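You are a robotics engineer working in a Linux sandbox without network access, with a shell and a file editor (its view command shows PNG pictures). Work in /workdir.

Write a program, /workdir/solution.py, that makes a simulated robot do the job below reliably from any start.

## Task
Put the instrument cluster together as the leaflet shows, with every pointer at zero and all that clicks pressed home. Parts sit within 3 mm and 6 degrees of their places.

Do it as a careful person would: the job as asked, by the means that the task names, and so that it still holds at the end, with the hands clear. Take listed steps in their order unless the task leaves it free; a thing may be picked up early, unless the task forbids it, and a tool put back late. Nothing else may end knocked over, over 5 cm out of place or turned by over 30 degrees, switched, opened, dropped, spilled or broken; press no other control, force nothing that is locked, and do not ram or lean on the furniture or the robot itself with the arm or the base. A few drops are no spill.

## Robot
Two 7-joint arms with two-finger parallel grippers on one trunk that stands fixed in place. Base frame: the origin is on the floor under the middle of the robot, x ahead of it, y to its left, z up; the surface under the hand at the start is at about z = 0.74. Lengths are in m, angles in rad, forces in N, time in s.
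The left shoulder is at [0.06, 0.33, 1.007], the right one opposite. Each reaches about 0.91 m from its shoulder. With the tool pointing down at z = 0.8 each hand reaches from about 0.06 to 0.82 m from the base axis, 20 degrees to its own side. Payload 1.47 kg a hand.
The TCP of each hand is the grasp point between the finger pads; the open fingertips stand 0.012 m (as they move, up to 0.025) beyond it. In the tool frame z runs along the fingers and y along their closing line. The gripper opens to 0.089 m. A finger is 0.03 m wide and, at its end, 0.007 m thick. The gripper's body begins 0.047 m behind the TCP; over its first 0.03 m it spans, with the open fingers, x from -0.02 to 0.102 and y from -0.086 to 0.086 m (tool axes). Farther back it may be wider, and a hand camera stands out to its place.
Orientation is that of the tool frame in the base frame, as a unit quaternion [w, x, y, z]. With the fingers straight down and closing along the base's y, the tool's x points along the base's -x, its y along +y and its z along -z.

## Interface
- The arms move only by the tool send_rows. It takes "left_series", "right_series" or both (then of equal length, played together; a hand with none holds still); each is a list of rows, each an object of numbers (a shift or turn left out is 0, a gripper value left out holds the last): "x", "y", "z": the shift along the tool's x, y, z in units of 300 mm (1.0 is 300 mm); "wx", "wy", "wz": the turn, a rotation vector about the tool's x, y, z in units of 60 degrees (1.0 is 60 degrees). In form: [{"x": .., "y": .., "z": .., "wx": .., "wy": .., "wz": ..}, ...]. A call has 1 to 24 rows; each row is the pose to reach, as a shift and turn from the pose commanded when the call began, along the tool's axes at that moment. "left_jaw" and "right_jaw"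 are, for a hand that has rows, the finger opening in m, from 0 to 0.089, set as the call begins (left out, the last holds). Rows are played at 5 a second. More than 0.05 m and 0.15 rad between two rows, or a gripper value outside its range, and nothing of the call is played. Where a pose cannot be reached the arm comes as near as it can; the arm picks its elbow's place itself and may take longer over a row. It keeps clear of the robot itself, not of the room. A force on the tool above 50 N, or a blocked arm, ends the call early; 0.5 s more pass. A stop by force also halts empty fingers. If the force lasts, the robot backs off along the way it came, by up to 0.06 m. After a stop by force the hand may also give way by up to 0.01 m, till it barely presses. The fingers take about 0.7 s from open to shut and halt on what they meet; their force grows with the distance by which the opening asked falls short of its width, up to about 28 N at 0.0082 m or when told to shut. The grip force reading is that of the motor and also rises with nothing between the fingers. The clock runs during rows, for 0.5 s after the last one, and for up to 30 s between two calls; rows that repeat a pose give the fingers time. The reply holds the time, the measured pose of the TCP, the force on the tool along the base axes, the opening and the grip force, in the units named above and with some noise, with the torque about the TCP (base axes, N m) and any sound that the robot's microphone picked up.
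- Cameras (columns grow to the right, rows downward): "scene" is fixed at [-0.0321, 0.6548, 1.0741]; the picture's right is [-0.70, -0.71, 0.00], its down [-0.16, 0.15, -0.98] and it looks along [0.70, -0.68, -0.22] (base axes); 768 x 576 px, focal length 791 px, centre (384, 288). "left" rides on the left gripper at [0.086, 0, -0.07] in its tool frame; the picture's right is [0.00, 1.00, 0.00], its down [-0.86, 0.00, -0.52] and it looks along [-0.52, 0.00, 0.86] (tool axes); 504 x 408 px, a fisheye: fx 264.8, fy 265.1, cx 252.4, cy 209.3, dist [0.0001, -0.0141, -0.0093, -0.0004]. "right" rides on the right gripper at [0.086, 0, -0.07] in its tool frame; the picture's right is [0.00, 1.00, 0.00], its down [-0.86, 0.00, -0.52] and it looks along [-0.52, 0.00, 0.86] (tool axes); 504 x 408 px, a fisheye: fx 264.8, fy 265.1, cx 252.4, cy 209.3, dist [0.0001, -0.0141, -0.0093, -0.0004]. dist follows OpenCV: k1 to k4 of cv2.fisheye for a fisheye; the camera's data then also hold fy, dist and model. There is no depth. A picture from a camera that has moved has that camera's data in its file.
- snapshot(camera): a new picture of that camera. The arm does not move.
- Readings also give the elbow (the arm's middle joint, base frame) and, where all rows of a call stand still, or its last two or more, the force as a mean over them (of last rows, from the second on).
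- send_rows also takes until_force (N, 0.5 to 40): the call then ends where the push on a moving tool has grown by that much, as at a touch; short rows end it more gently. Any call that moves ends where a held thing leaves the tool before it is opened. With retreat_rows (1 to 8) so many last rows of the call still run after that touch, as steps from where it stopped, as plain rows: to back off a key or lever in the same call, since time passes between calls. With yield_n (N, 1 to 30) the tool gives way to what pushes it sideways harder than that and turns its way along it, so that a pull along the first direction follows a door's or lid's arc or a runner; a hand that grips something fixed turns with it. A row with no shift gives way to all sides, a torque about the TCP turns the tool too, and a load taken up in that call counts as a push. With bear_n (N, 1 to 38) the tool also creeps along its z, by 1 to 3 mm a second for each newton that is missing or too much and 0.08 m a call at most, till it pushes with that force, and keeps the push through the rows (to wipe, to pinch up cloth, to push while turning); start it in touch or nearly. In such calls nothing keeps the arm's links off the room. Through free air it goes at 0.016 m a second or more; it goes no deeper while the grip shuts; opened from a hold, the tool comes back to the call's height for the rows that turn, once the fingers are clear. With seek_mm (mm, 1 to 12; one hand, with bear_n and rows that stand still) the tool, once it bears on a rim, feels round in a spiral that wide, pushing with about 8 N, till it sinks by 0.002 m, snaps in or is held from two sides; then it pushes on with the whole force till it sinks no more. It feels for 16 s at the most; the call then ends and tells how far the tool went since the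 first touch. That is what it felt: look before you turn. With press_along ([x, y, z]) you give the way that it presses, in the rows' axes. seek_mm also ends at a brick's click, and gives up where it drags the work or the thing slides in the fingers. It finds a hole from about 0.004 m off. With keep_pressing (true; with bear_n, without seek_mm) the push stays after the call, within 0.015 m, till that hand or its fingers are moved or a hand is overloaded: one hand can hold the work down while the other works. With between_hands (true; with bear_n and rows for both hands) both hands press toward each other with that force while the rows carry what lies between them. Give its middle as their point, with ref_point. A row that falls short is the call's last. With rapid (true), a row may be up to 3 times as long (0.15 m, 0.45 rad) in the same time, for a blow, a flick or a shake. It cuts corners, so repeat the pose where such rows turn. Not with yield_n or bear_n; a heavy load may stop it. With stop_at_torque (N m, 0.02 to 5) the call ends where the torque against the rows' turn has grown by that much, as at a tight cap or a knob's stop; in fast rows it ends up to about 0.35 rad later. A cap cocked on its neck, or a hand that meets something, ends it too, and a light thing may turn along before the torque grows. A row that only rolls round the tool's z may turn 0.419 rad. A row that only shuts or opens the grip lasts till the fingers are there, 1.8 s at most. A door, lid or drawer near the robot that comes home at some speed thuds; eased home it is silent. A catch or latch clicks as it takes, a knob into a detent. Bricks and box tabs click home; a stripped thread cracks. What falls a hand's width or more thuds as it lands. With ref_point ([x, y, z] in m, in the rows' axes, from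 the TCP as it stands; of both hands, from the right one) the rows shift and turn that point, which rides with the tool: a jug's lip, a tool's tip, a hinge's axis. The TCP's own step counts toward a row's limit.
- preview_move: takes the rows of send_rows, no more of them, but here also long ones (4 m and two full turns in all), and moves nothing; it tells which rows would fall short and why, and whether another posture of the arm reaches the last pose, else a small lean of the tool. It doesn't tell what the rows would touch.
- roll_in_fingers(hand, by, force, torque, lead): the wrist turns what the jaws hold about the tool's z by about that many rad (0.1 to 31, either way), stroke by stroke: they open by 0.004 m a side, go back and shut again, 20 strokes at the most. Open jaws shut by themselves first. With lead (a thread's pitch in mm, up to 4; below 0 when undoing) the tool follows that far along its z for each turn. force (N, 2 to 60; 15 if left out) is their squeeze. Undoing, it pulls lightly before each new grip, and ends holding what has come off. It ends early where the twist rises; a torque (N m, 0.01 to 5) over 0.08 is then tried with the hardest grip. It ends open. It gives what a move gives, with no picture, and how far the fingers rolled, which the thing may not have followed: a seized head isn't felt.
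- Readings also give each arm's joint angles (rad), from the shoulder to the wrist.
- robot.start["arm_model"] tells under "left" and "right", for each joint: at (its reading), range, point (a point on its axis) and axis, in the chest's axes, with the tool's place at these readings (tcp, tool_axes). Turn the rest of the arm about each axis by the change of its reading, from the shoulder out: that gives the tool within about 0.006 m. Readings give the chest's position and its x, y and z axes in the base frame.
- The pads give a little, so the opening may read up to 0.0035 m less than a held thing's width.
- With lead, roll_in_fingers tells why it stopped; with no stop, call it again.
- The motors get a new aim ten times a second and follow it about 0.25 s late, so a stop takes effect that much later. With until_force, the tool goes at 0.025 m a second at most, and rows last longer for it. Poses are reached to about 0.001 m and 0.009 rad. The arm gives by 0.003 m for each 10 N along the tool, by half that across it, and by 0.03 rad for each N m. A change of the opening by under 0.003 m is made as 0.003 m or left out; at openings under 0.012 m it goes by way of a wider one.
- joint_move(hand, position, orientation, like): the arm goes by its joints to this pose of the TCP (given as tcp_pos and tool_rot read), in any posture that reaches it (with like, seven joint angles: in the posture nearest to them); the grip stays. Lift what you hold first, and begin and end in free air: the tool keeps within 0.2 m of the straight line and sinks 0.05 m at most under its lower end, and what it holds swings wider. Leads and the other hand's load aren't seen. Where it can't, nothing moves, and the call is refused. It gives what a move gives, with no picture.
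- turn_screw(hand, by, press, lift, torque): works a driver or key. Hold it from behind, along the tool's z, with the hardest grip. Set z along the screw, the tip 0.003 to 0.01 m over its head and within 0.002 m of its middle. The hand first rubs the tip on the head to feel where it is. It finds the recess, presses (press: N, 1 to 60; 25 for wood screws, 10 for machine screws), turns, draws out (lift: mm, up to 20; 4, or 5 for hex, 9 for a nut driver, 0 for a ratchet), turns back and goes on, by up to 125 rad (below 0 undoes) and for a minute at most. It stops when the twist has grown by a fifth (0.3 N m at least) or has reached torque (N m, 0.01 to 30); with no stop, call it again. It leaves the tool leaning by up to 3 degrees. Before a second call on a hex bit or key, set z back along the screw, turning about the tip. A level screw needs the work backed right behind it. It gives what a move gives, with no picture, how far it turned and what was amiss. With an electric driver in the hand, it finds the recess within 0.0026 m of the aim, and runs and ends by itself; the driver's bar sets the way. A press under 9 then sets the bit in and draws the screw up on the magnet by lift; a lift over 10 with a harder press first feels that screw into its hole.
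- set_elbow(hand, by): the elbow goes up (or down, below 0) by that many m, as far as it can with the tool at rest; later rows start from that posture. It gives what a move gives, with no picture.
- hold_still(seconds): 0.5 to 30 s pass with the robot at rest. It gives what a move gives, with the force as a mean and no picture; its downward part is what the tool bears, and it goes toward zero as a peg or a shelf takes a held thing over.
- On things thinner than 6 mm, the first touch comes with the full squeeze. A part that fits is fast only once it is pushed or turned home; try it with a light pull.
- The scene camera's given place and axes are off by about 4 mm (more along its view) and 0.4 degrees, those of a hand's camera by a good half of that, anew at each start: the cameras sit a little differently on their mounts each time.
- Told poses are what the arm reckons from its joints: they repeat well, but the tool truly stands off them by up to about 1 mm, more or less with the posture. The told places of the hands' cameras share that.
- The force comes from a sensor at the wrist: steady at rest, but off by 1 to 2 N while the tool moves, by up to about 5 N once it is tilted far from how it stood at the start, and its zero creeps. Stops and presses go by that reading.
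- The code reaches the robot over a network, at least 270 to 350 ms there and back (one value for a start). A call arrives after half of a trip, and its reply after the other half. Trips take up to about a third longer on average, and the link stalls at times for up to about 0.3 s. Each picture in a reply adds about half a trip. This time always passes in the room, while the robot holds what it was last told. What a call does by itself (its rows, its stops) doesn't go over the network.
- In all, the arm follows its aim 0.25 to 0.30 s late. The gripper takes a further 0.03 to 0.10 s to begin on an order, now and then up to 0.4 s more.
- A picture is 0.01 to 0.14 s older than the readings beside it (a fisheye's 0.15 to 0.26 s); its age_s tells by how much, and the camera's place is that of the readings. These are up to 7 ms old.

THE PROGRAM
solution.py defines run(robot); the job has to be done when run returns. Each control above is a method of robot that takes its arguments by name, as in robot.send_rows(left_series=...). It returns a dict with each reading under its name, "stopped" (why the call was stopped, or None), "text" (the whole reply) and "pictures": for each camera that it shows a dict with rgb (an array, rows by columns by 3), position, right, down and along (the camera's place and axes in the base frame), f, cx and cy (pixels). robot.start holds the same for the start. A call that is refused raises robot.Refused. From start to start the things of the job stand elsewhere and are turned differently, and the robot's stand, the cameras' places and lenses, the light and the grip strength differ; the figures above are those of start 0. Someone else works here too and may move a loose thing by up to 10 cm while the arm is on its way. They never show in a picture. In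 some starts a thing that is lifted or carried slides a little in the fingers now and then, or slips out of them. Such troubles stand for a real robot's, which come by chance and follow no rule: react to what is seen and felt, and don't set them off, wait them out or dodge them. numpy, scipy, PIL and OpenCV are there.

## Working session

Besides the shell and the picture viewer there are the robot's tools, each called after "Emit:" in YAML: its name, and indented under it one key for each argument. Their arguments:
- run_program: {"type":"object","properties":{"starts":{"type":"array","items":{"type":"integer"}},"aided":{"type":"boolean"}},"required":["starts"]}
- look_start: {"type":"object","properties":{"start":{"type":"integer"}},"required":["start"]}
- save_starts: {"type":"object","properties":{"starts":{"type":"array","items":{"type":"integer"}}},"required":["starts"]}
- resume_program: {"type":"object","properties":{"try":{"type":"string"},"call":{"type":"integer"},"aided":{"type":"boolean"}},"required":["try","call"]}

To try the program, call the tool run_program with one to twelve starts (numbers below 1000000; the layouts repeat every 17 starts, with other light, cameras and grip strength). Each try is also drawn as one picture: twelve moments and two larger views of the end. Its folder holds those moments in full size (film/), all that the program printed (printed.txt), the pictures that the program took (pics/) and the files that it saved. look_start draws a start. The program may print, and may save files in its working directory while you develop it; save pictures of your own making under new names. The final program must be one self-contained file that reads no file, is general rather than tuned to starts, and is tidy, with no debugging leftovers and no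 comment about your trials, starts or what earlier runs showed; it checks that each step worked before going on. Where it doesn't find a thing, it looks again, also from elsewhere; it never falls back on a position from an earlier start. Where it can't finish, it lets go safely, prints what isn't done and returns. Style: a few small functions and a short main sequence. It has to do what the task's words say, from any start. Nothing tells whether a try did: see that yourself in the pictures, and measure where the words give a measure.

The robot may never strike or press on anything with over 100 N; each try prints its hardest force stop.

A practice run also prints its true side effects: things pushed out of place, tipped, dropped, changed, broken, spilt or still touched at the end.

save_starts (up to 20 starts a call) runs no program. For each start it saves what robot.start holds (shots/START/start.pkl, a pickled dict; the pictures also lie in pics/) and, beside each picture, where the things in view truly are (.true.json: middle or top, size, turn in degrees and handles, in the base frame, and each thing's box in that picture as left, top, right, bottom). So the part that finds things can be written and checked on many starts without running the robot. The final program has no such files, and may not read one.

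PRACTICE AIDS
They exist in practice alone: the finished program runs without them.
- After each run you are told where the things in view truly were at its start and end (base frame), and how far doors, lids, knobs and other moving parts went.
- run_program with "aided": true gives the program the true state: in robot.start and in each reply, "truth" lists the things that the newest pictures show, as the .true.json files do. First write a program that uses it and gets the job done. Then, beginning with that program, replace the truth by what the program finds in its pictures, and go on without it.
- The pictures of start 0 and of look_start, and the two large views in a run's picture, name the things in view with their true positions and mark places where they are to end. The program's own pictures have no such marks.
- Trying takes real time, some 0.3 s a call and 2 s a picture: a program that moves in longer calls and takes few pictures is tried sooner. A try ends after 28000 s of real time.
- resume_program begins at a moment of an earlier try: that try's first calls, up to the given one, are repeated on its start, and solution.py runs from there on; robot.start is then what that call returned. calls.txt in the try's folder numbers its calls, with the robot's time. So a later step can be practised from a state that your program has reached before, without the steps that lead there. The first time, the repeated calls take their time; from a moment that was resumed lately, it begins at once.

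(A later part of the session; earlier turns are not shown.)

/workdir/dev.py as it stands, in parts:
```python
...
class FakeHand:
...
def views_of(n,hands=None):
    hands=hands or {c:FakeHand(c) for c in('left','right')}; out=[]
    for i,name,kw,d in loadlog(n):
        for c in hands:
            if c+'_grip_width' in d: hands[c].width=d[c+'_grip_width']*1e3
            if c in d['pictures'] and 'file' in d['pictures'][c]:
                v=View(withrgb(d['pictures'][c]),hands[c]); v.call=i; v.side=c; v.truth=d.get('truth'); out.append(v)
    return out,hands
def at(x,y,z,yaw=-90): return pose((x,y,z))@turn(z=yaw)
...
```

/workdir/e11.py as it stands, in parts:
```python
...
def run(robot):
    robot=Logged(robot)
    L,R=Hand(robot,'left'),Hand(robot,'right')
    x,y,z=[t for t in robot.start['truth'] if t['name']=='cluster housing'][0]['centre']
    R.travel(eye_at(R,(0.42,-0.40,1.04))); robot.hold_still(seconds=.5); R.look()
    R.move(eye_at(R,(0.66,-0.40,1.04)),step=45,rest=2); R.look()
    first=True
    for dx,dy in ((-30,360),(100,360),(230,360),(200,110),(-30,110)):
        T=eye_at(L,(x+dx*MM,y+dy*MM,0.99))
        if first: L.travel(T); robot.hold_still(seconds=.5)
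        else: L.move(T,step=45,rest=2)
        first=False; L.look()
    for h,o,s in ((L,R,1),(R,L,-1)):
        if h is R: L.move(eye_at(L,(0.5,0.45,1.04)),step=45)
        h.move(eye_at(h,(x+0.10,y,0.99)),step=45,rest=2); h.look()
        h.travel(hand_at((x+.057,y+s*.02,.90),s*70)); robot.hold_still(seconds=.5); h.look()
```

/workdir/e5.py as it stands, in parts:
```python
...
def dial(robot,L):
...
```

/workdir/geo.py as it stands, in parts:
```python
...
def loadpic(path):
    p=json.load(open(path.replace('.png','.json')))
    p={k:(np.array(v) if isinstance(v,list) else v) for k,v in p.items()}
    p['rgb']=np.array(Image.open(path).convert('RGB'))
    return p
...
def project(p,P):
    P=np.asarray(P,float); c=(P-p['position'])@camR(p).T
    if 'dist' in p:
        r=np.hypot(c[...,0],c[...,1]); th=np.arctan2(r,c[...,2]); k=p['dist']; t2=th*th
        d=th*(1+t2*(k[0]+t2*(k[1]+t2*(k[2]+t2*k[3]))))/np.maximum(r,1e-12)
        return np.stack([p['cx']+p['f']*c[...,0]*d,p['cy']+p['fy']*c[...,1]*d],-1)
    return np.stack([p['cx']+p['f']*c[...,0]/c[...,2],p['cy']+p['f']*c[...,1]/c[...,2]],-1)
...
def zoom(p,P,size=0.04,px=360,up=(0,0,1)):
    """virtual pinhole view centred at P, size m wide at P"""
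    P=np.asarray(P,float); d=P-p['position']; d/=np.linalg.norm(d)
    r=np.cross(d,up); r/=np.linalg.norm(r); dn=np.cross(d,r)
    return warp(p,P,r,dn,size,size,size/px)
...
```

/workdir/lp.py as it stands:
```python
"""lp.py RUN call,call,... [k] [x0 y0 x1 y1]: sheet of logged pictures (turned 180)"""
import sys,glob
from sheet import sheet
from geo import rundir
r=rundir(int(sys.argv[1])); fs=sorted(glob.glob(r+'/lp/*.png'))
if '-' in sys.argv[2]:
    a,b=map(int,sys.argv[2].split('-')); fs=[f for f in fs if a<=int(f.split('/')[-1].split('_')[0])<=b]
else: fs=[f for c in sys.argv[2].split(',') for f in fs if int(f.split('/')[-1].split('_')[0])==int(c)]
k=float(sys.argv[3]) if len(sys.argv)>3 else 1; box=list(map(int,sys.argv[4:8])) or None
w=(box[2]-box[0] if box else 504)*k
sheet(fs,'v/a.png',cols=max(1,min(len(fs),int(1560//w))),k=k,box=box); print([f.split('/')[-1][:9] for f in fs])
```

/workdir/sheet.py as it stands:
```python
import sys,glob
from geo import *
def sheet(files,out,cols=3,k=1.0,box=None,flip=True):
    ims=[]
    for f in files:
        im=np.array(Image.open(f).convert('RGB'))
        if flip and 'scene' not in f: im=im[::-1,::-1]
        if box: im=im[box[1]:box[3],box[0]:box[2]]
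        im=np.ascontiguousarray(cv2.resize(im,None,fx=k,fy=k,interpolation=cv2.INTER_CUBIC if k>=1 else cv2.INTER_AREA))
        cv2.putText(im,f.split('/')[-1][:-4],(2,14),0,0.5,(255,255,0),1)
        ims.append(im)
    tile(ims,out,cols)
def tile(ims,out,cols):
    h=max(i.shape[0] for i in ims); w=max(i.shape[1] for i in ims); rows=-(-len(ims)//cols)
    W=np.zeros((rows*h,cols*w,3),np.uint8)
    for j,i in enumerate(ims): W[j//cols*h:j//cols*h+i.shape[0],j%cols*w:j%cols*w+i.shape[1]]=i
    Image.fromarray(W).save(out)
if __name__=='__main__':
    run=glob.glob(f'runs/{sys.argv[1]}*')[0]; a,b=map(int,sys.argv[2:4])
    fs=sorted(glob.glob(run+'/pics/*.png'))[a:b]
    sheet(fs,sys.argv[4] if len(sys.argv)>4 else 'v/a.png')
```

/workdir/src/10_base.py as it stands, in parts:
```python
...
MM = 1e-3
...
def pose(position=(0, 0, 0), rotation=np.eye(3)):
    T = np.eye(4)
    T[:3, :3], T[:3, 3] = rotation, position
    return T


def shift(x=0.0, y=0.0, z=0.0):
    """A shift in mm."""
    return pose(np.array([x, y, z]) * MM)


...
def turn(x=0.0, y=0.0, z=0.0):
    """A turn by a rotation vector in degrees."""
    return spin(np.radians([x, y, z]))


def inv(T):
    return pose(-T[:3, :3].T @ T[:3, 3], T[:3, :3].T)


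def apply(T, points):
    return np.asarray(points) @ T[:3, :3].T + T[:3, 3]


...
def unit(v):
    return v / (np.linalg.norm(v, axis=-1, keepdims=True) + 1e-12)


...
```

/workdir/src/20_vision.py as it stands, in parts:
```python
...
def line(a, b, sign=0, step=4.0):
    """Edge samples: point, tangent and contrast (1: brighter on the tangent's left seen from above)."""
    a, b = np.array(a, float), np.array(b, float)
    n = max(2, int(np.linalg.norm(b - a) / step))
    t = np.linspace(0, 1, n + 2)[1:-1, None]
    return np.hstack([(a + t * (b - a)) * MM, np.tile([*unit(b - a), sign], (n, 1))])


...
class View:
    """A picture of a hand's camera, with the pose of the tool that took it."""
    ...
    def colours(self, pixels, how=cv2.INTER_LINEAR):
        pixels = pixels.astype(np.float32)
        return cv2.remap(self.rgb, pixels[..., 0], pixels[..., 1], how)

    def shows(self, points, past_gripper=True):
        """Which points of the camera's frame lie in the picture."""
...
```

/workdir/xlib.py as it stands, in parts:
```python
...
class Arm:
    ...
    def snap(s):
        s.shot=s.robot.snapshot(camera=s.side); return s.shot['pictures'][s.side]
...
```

View /workdir/v/a.png

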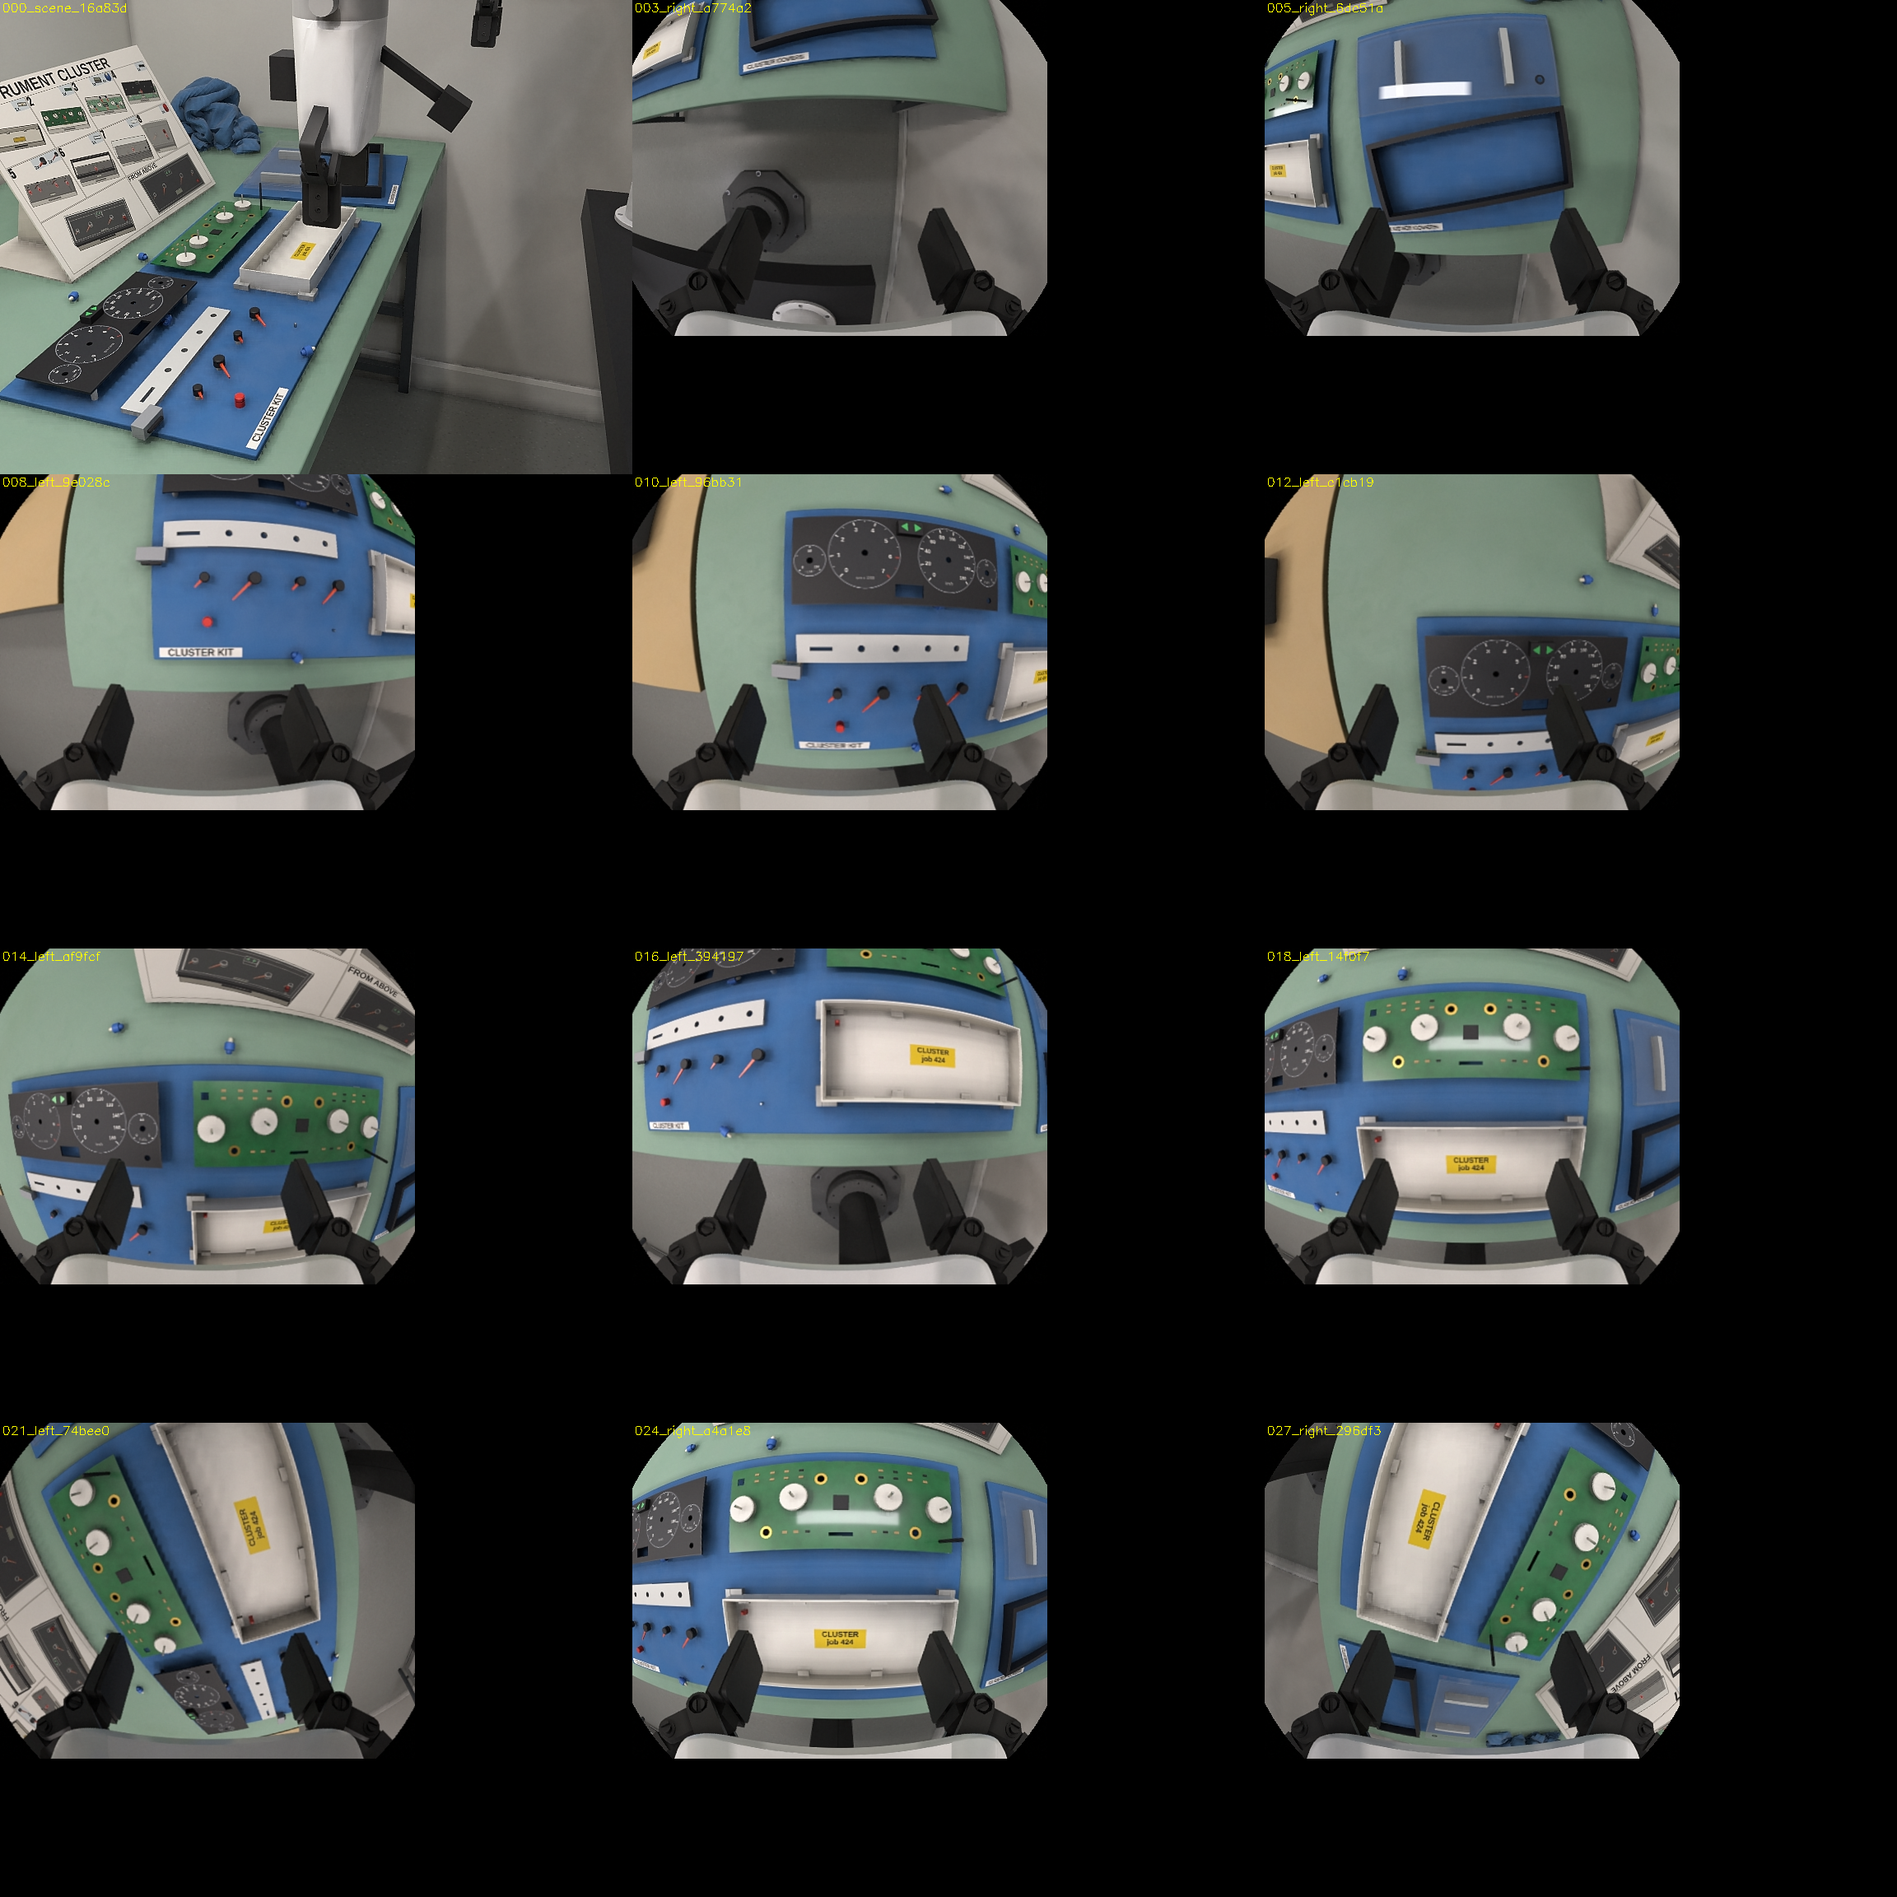

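```bash
cd /workdir && python3 - <<'EOF'
import glob,json
from geo import *
best=[]
for f in glob.glob('runs/002_start0/pics/*.png')+glob.glob('runs/003_start0/pics/*.png')+glob.glob('shots/*/pics/000_scene.png'):
    t=f.replace('.png','.true.json')
    try: T=json.load(open(t))
    except: continue
    for th in T['things']:
        if 'leaflet' in th['name']: print(f,th)
EOF
python3 lp.py 2 0-0 >/dev/null 2>&1; python3 - <<'EOF'
import glob,sys
sys.path.insert(0,'/workdir')
import os; os.chdir('/workdir')
from sheet import sheet
sheet(sorted(glob.glob('runs/002_start0/pics/*.png'))[3:],'v/a.png',cols=6,k=0.5)
EOF
```

```text
(no output)
```

View /workdir/v/a.png

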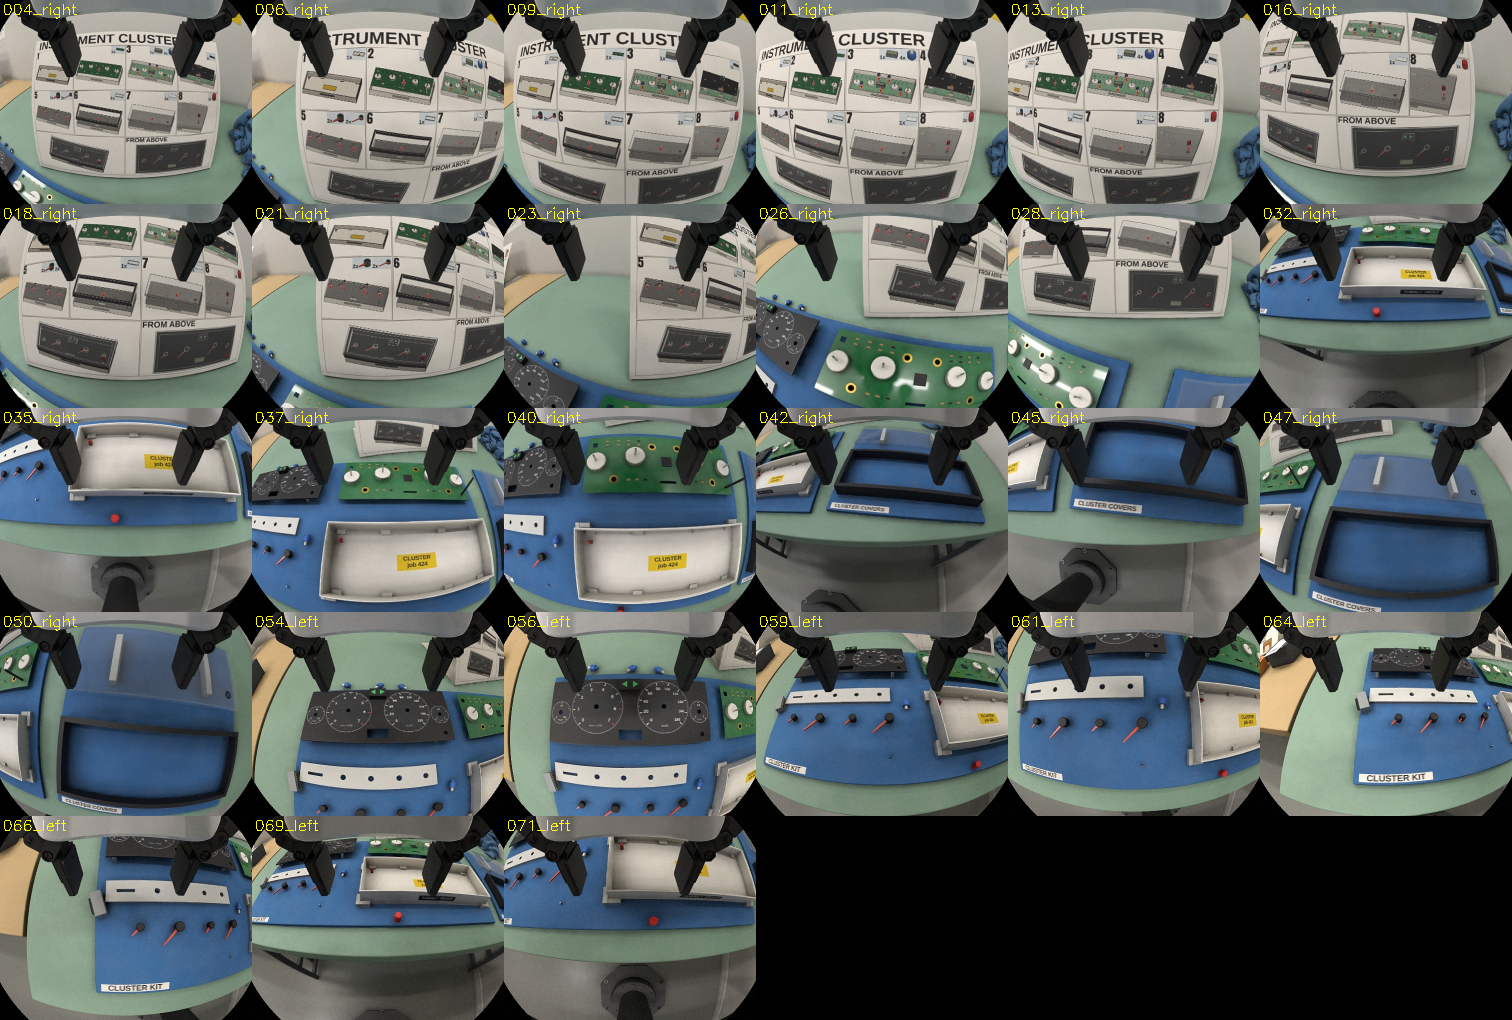

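```bash
cd /workdir && cat >> dev.py <<'EOF'
import pickle
def survey(n):
    d=glob.glob('/workdir/runs/01[67]_start%d'%n)[0]; f=open(d+'/log.pkl','rb'); hands={c:FakeHand(c) for c in('left','right')}; V=[]; truth={}
    while True:
        try: i,name,kw,r=pickle.load(f)
        except EOFError: break
        for t in r.get('truth') or []: truth[(t['name'],tuple(t['centre']))]=t
        for c in hands:
            if c in r['pictures']:
                p=dict(r['pictures'][c]); p['rgb']=np.array(Image.open(d+'/lp/'+p['key']).convert('RGB')); v=View(p,hands[c]); v.call=i; v.side=c; V.append(v)
    return V,hands,list(truth.values())
def named(truth,word): return [t for t in truth if word in t['name']]
def zoomed(v,P,size=40,px=200):
    g=(np.arange(px)+.5)*size/px-size/2
    W=np.array(P)+np.stack(np.broadcast_arrays(-g[:,None],-g[None,:],0),-1)*MM
    return np.clip(v.colours(v.project(apply(inv(v.camera),W)),cv2.INTER_CUBIC),0,255).astype(np.uint8)
def best_view(V,P):
    def cost(v):
        c=apply(inv(v.camera),np.array([P])); return np.linalg.norm(c)/unit(c)[0,2]+(0 if v.shows(c)[0] else 9)
    return min(V,key=cost)
EOF
python3 - <<'EOF'
from dev import *
ims=[]
for n in range(17):
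    V,hands,T=survey(n)
    V=[v for v in V if v.call>0]
    row=[zoomed(best_view(V,t['centre']),t['centre'],70,140) for w in('lamp','display','button') for t in named(T,w)]
    assert len(row)==6,(n,len(row))
    cv2.putText(row[0],str(n),(2,14),0,.5,(255,255,0),1)
    ims+=row
    t=named(T,'leaflet'); h=named(T,'housing')[0]['centre']
    if t: print(n,np.array(t[0]['centre'])-h,t[0]['size'],t[0]['yaw'])
    print(n,set(t['name'] for t in T)-set(['cluster circuit board','dial plate','blue dial lamp','mileage display','long orange pointer','short orange pointer','black cluster hood','clear cluster lens','red trip button','cluster housing','wide blue kit board','small blue kit board','cluster leaflet']),[(t['tilt']) for w in('lamp','display','button','dial pl','hood','lens') for t in named(T,w)])
tile(ims,'v/a.png',12)
EOF
```

```text
0 [ 0.38  -0.082  0.11 ] [0.42, 0.193, 0.265] -77.0
0 {'blue t-shirt'} [90, 90, 90, 90, 90, 0, 0, 0, 0]
1 {'blue t-shirt'} [90, 90, 90, 90, 90, 0, 2, 0, 0]
2 {'blue t-shirt'} [90, 90, 90, 90, 90, 0, 2, 0, 0]
3 {'blue t-shirt'} [90, 90, 90, 90, 90, 0, 0, 0, 0]
4 {'blue t-shirt'} [90, 90, 90, 90, 90, 0, 0, 0, 0]
5 {'blue t-shirt'} [90, 90, 90, 90, 90, 0, 0, 0, 0]
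6 {'blue t-shirt'} [90, 90, 90, 90, 90, 0, 2, 4, 0]
7 {'blue t-shirt'} [90, 90, 90, 90, 97, 0, 2, 0, 0]
8 {'blue t-shirt'} [90, 90, 90, 80, 90, 0, 2, 0, 0]
9 set() [90, 90, 90, 90, 90, 0, 0, 0, 0]
10 set() [90, 90, 90, 90, 0, 0, 2, 0, 0]
11 {'blue t-shirt'} [90, 90, 90, 90, 90, 0, 2, 0, 0]
12 {'blue t-shirt'} [90, 90, 90, 90, 95, 0, 0, 0, 0]
13 {'blue t-shirt'} [90, 90, 90, 90, 90, 0, 2, 0, 0]
14 set() [90, 90, 90, 90, 90, 0, 0, 0, 0]
15 {'blue t-shirt'} [90, 90, 90, 90, 90, 0, 2, 0, 0]
16 {'blue t-shirt'} [90, 90, 90, 90, 90, 0, 2, 0, 0]
```

View /workdir/v/a.png

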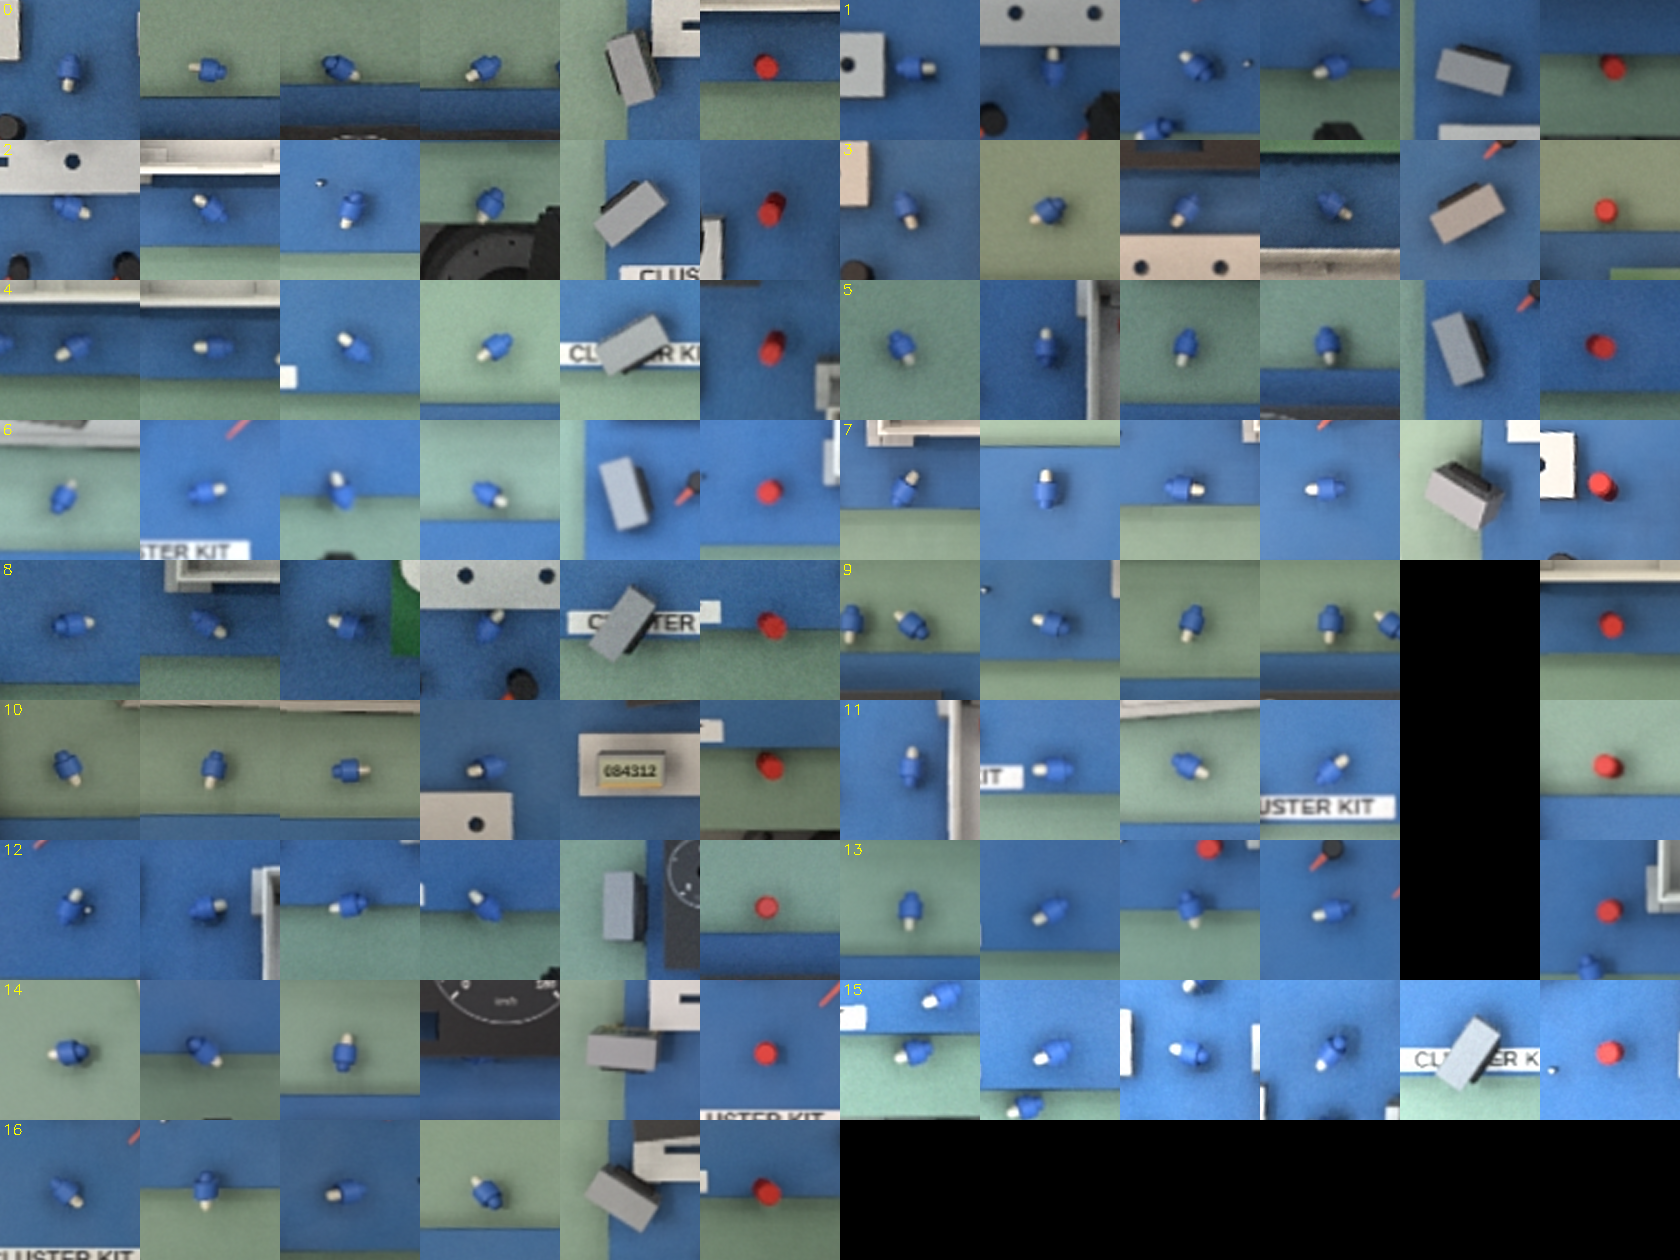

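```bash
cd /workdir && sed -i 's|return np.linalg.norm(c)/unit(c)\[0,2\]+|return np.linalg.norm(c)/max(unit(c)[0,2],.1)+|' dev.py && cat > t7.py <<'EOF'
from dev import *
import collections
S=collections.defaultdict(list)
def P_(t): return pose(t['centre'])@turn(z=t['yaw'])
def sample(v,T,pts):
    c=apply(inv(v.camera),apply(T,np.array(pts,float)*MM)); ok=v.shows(c)
    return np.median(v.colours(v.project(c[ok])[None])[0],0) if ok.any() else None
g=[(a,b) for a in(-1,0,1) for b in(-1,0,1)]
for n in range(17):
    V,hands,T=survey(n); V=[v for v in V if v.call>0]
    H=P_(named(T,'housing')[0])@shift(z=15)
    for side in('left','right'):
        W=[v for v in V if v.side==side]
        cal=W[-2]
        board=sample(cal,H,[(x,y,-30) for x in range(-100,100,10) for y in(70,75,80,85)])
        white=sample(cal,H,[(x,y,-28) for x in range(-100,100,10) for y in(-25,25)])
        if side=='left': print(n,board,white,(board/white).round(2))
        def add(name,T_,pts):
            v=best_view(W,apply(T_,np.array(pts[0])*MM)); c=sample(v,T_,pts)
            if c is not None: S[name].append(np.log((c+8)/(white+8)))
        add('board',H,[(x,y,-30) for x in range(-100,100,10) for y in(70,75,80,85)])
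        add('pcb',H@shift(0,150,-16.4),[(x,y,0) for x in range(-90,90,10) for y in(-40,40)])
        if side=='left':
            add('board2',H,[(x,y,-30) for x in range(-380,-200,10) for y in(-50,-55)])
            add('table',H,[(x,y,-38) for x in range(-480,-440,10) for y in(0,50,100)])
            add('rack',H,[(x,y,-24) for x in range(-390,-210,10) for y in(42,62)])
            add('dial',P_(named(T,'dial pl')[0]),[(x,y,4) for x in range(-100,100,10) for y in(-44,)])
            for t in named(T,'lamp'):
                if (n,t['yaw'])==(14,-171): continue
                Q=pose(t['centre'])@turn(z=t['yaw']-90)
                add('lamp',Q,[(a,b,4) for a,b in g]); add('bulb',Q,[(7+a/2,b/2,2) for a,b in g])
            t=named(T,'display')[0]
            if n!=10: add('display',P_(t),[(a*8,b*2,8) for a,b in g])
            add('button',P_(named(T,'button')[0]),[(a,b,6) for a,b in g])
            add('needle',H@shift(-200,0,-18.5)@turn(z=-135),[(a,0,0) for a in range(12,25)])
            add('hub',H@shift(-200,0,-14),[(a,b,0) for a,b in g])
        else:
            add('hood',P_(named(T,'hood')[0]),[(x,y,11.5) for x in range(-100,100,10) for y in(-51.5,51.5)])
            add('lens',P_(named(T,'lens')[0]),[(x,y,5) for x in range(-50,50,10) for y in(-30,0,30)])
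for k,a in S.items():
    a=np.array(a); f=np.c_[a[:,0]-a[:,1],a[:,2]-a[:,1],a[:,1]]
    print('%-8s'%k,len(a),'med',np.median(f,0).round(2),'lo',np.percentile(f,2,0).round(2),'hi',np.percentile(f,98,0).round(2))
EOF
python3 t7.py
```

```text
0 [ 53.882  84.269 119.711] [165.5   157.433 145.242] [0.33 0.54 0.82]
1 [ 44.473  74.514 111.011] [143.125 141.32  137.027] [0.31 0.53 0.81]
2 [ 64.713 102.083 146.654] [185.812 180.223 170.594] [0.35 0.57 0.86]
3 [ 65.061  91.939 122.49 ] [192.156 170.27  149.539] [0.34 0.54 0.82]
4 [ 61.38  100.049 142.422] [182.75  181.75  170.297] [0.34 0.55 0.84]
5 [ 46.955  79.775 122.521] [151.75  151.913 151.757] [0.31 0.53 0.81]
6 [ 75.923 125.094 187.044] [202.586 206.312 207.984] [0.37 0.61 0.9 ]
7 [ 70.511 106.636 151.455] [219.552 205.762 194.458] [0.32 0.52 0.78]
8 [ 49.625  83.628 121.84 ] [155.254 156.205 147.979] [0.32 0.54 0.82]
9 [ 63.291  99.321 137.335] [193.656 185.683 168.875] [0.33 0.53 0.81]
10 [ 56.523  86.109 118.643] [168.469 156.469 140.781] [0.34 0.55 0.84]
11 [ 65.115 102.659 150.345] [196.034 189.097 183.066] [0.33 0.54 0.82]
12 [ 49.108  85.243 132.561] [148.879 153.379 154.58 ] [0.33 0.56 0.86]
13 [ 56.979  95.577 143.298] [171.134 175.156 172.134] [0.33 0.55 0.83]
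14 [ 63.836  97.952 142.736] [199.697 188.906 179.533] [0.32 0.52 0.8 ]
15 [ 85.002 139.751 207.583] [253.342 254.25  253.999] [0.34 0.55 0.82]
16 [ 63.097  96.984 134.962] [185.031 176.625 162.719] [0.34 0.55 0.83]
board    34 med [-0.45  0.39 -0.59] lo [-0.45  0.37 -0.73] hi [-0.43  0.41 -0.46]
pcb      34 med [-0.48 -0.3  -0.42] lo [-0.61 -0.39 -0.62] hi [-0.35 -0.21 -0.29]
board2   17 med [-0.44  0.39 -0.43] lo [-0.47  0.37 -0.56] hi [-0.42  0.4  -0.37]
table    17 med [-0.18 -0.07 -0.  ] lo [-0.19 -0.08 -0.11] hi [-0.17 -0.06  0.05]
rack     17 med [-0.02  0.03  0.09] lo [-0.04  0.   -0.02] hi [-0.01  0.03  0.23]
dial     17 med [-0.02  0.06 -0.98] lo [-0.07  0.03 -1.15] hi [ 0.    0.1  -0.78]
lamp     67 med [-0.41  0.5  -0.45] lo [-0.51  0.24 -0.65] hi [-0.22  0.56 -0.27]
bulb     67 med [-0.35  0.29 -0.53] lo [-0.51 -0.08 -1.04] hi [-0.02  0.56  0.28]
display  16 med [-0.04  0.06 -0.05] lo [-0.05  0.05 -0.17] hi [-0.03  0.07  0.  ]
button   17 med [ 1.01 -0.02 -0.91] lo [ 0.5  -0.07 -1.18] hi [ 1.16  0.22 -0.63]
needle   17 med [ 0.29  0.13 -0.33] lo [-0.37  0.02 -0.76] hi [ 0.43  0.4  -0.09]
hub      17 med [-0.01  0.05 -0.84] lo [-0.05  0.04 -1.06] hi [ 0.02  0.11 -0.78]
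hood     17 med [-0.04  0.09 -1.19] lo [-0.18  0.04 -1.44] hi [-0.01  0.16 -0.88]
lens     17 med [-0.27  0.31 -0.6 ] lo [-0.28  0.26 -0.71] hi [-0.23  0.32 -0.51]
```

```bash
cd /workdir
python3 - <<'EOF'
from dev import *
import json
from geo import loadpic,zoom
ims=[]
V,hands,T=survey(10); t=named(T,'display')[0]
for v in V:
    if v.call in(8,10,12): ims.append(zoomed(v,np.array(t['centre'])+[0,0,.009],60,300))
for n in (10,0,14,7,12,4,8,16,2):
    p=loadpic(f'shots/{n}/pics/000_scene.png'); V,hands,T=survey(n); t=named(T,'display')[0]
    ims.append(zoom(p,t['centre'],0.06,300))
for f in sorted(glob.glob('runs/003_start0/pics/*.png'))[3:]:
    p=loadpic(f); P=np.array([.534,.339,.756]); d=np.linalg.norm(p['position']-P); u=geo.project(p,P)
    if d<.17 and 20<u[0]<480 and 20<u[1]<330: ims.append(zoom(p,P,.06,300)); print(f)
tile(ims[:20],'v/a.png',5)
EOF
```

```text
runs/003_start0/pics/057_left.png
runs/003_start0/pics/060_left.png
runs/003_start0/pics/062_left.png
```

View /workdir/v/a.png

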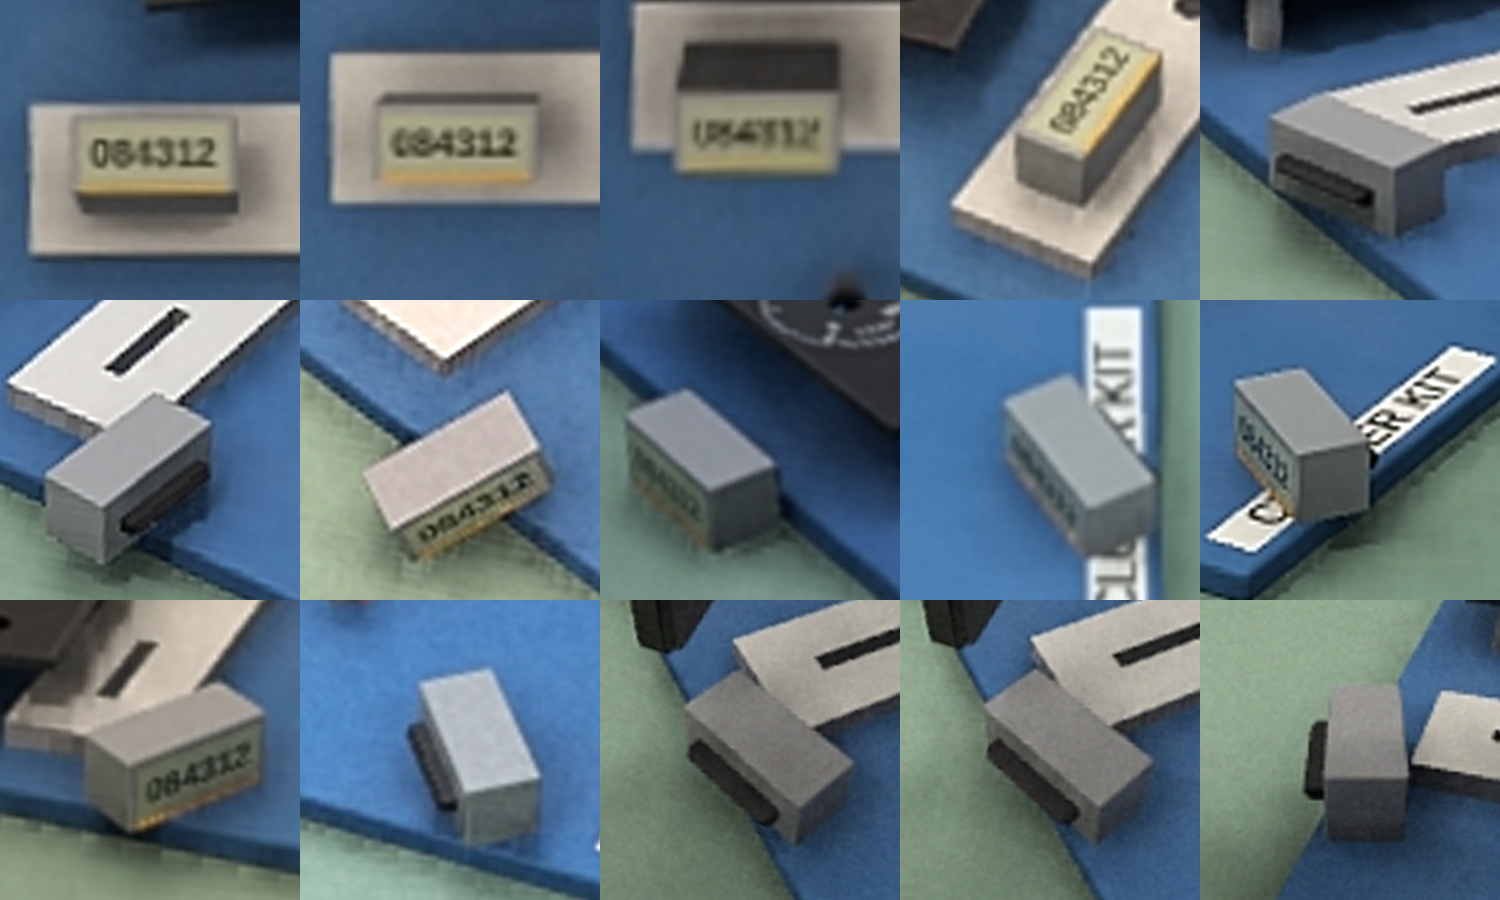

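```bash
cd /workdir && python3 - <<'EOF'
from dev import *
from geo import loadpic,zoom
V,hands=views_of(14)
H=at(.5035,-.0795,.778)
def ortho(v,T,w,h,k):
    gx=(np.arange(int(w*k))+.5)/k-w/2; gy=-((np.arange(int(h*k))+.5)/k-h/2)
    W=apply(T,np.stack(np.broadcast_arrays(gx[None],gy[:,None],0),-1)*MM)
    im=np.clip(v.colours(v.project(apply(inv(v.camera),W)),cv2.INTER_CUBIC),0,255).astype(np.uint8)
    for x in range(-int(w/2)//20*20,int(w/2),20):
        cv2.line(im,(int((x+w/2)*k),0),(int((x+w/2)*k),6),(255,255,0)); cv2.putText(im,str(x),(int((x+w/2)*k)-8,18),0,.35,(255,255,0))
    for y in range(-int(h/2)//20*20,int(h/2),20):
        cv2.line(im,(0,int((h/2-y)*k)),(6,int((h/2-y)*k)),(255,255,0)); cv2.putText(im,str(y),(8,int((h/2-y)*k)+4),0,.35,(255,255,0))
    return im
ims=[]
def near(P,lo=0,hi=999):
    return best_view([v for v in V if lo<=v.call<=hi],P)
for T,w,h,lo,hi in ((H@shift(0,150,-18),300,140,37,200),(H@shift(0,0,-20),300,140,0,20),(H@shift(-250,0,-22),300,140,130,200)):
    v=near(T[:3,3],lo,hi); print(v.call,v.side); ims.append(ortho(v,T,w,h,2.6))
W,_,_=survey(14); H2=at(.603,-.03,.778)
ims.append(ortho([v for v in W if v.call==16][0],H2@shift(0,0,-20),300,140,2.6))
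for n,P in ((14,(.753,.255,.757)),(11,(.657,.387,.755))):
    p=loadpic(f'shots/{n}/pics/000_scene.png'); ims.append(zoom(p,P,.3,780)[208:572])
tile(ims,'v/a.png',2)
EOF
```

```text
57 left
14 right
196 left
```

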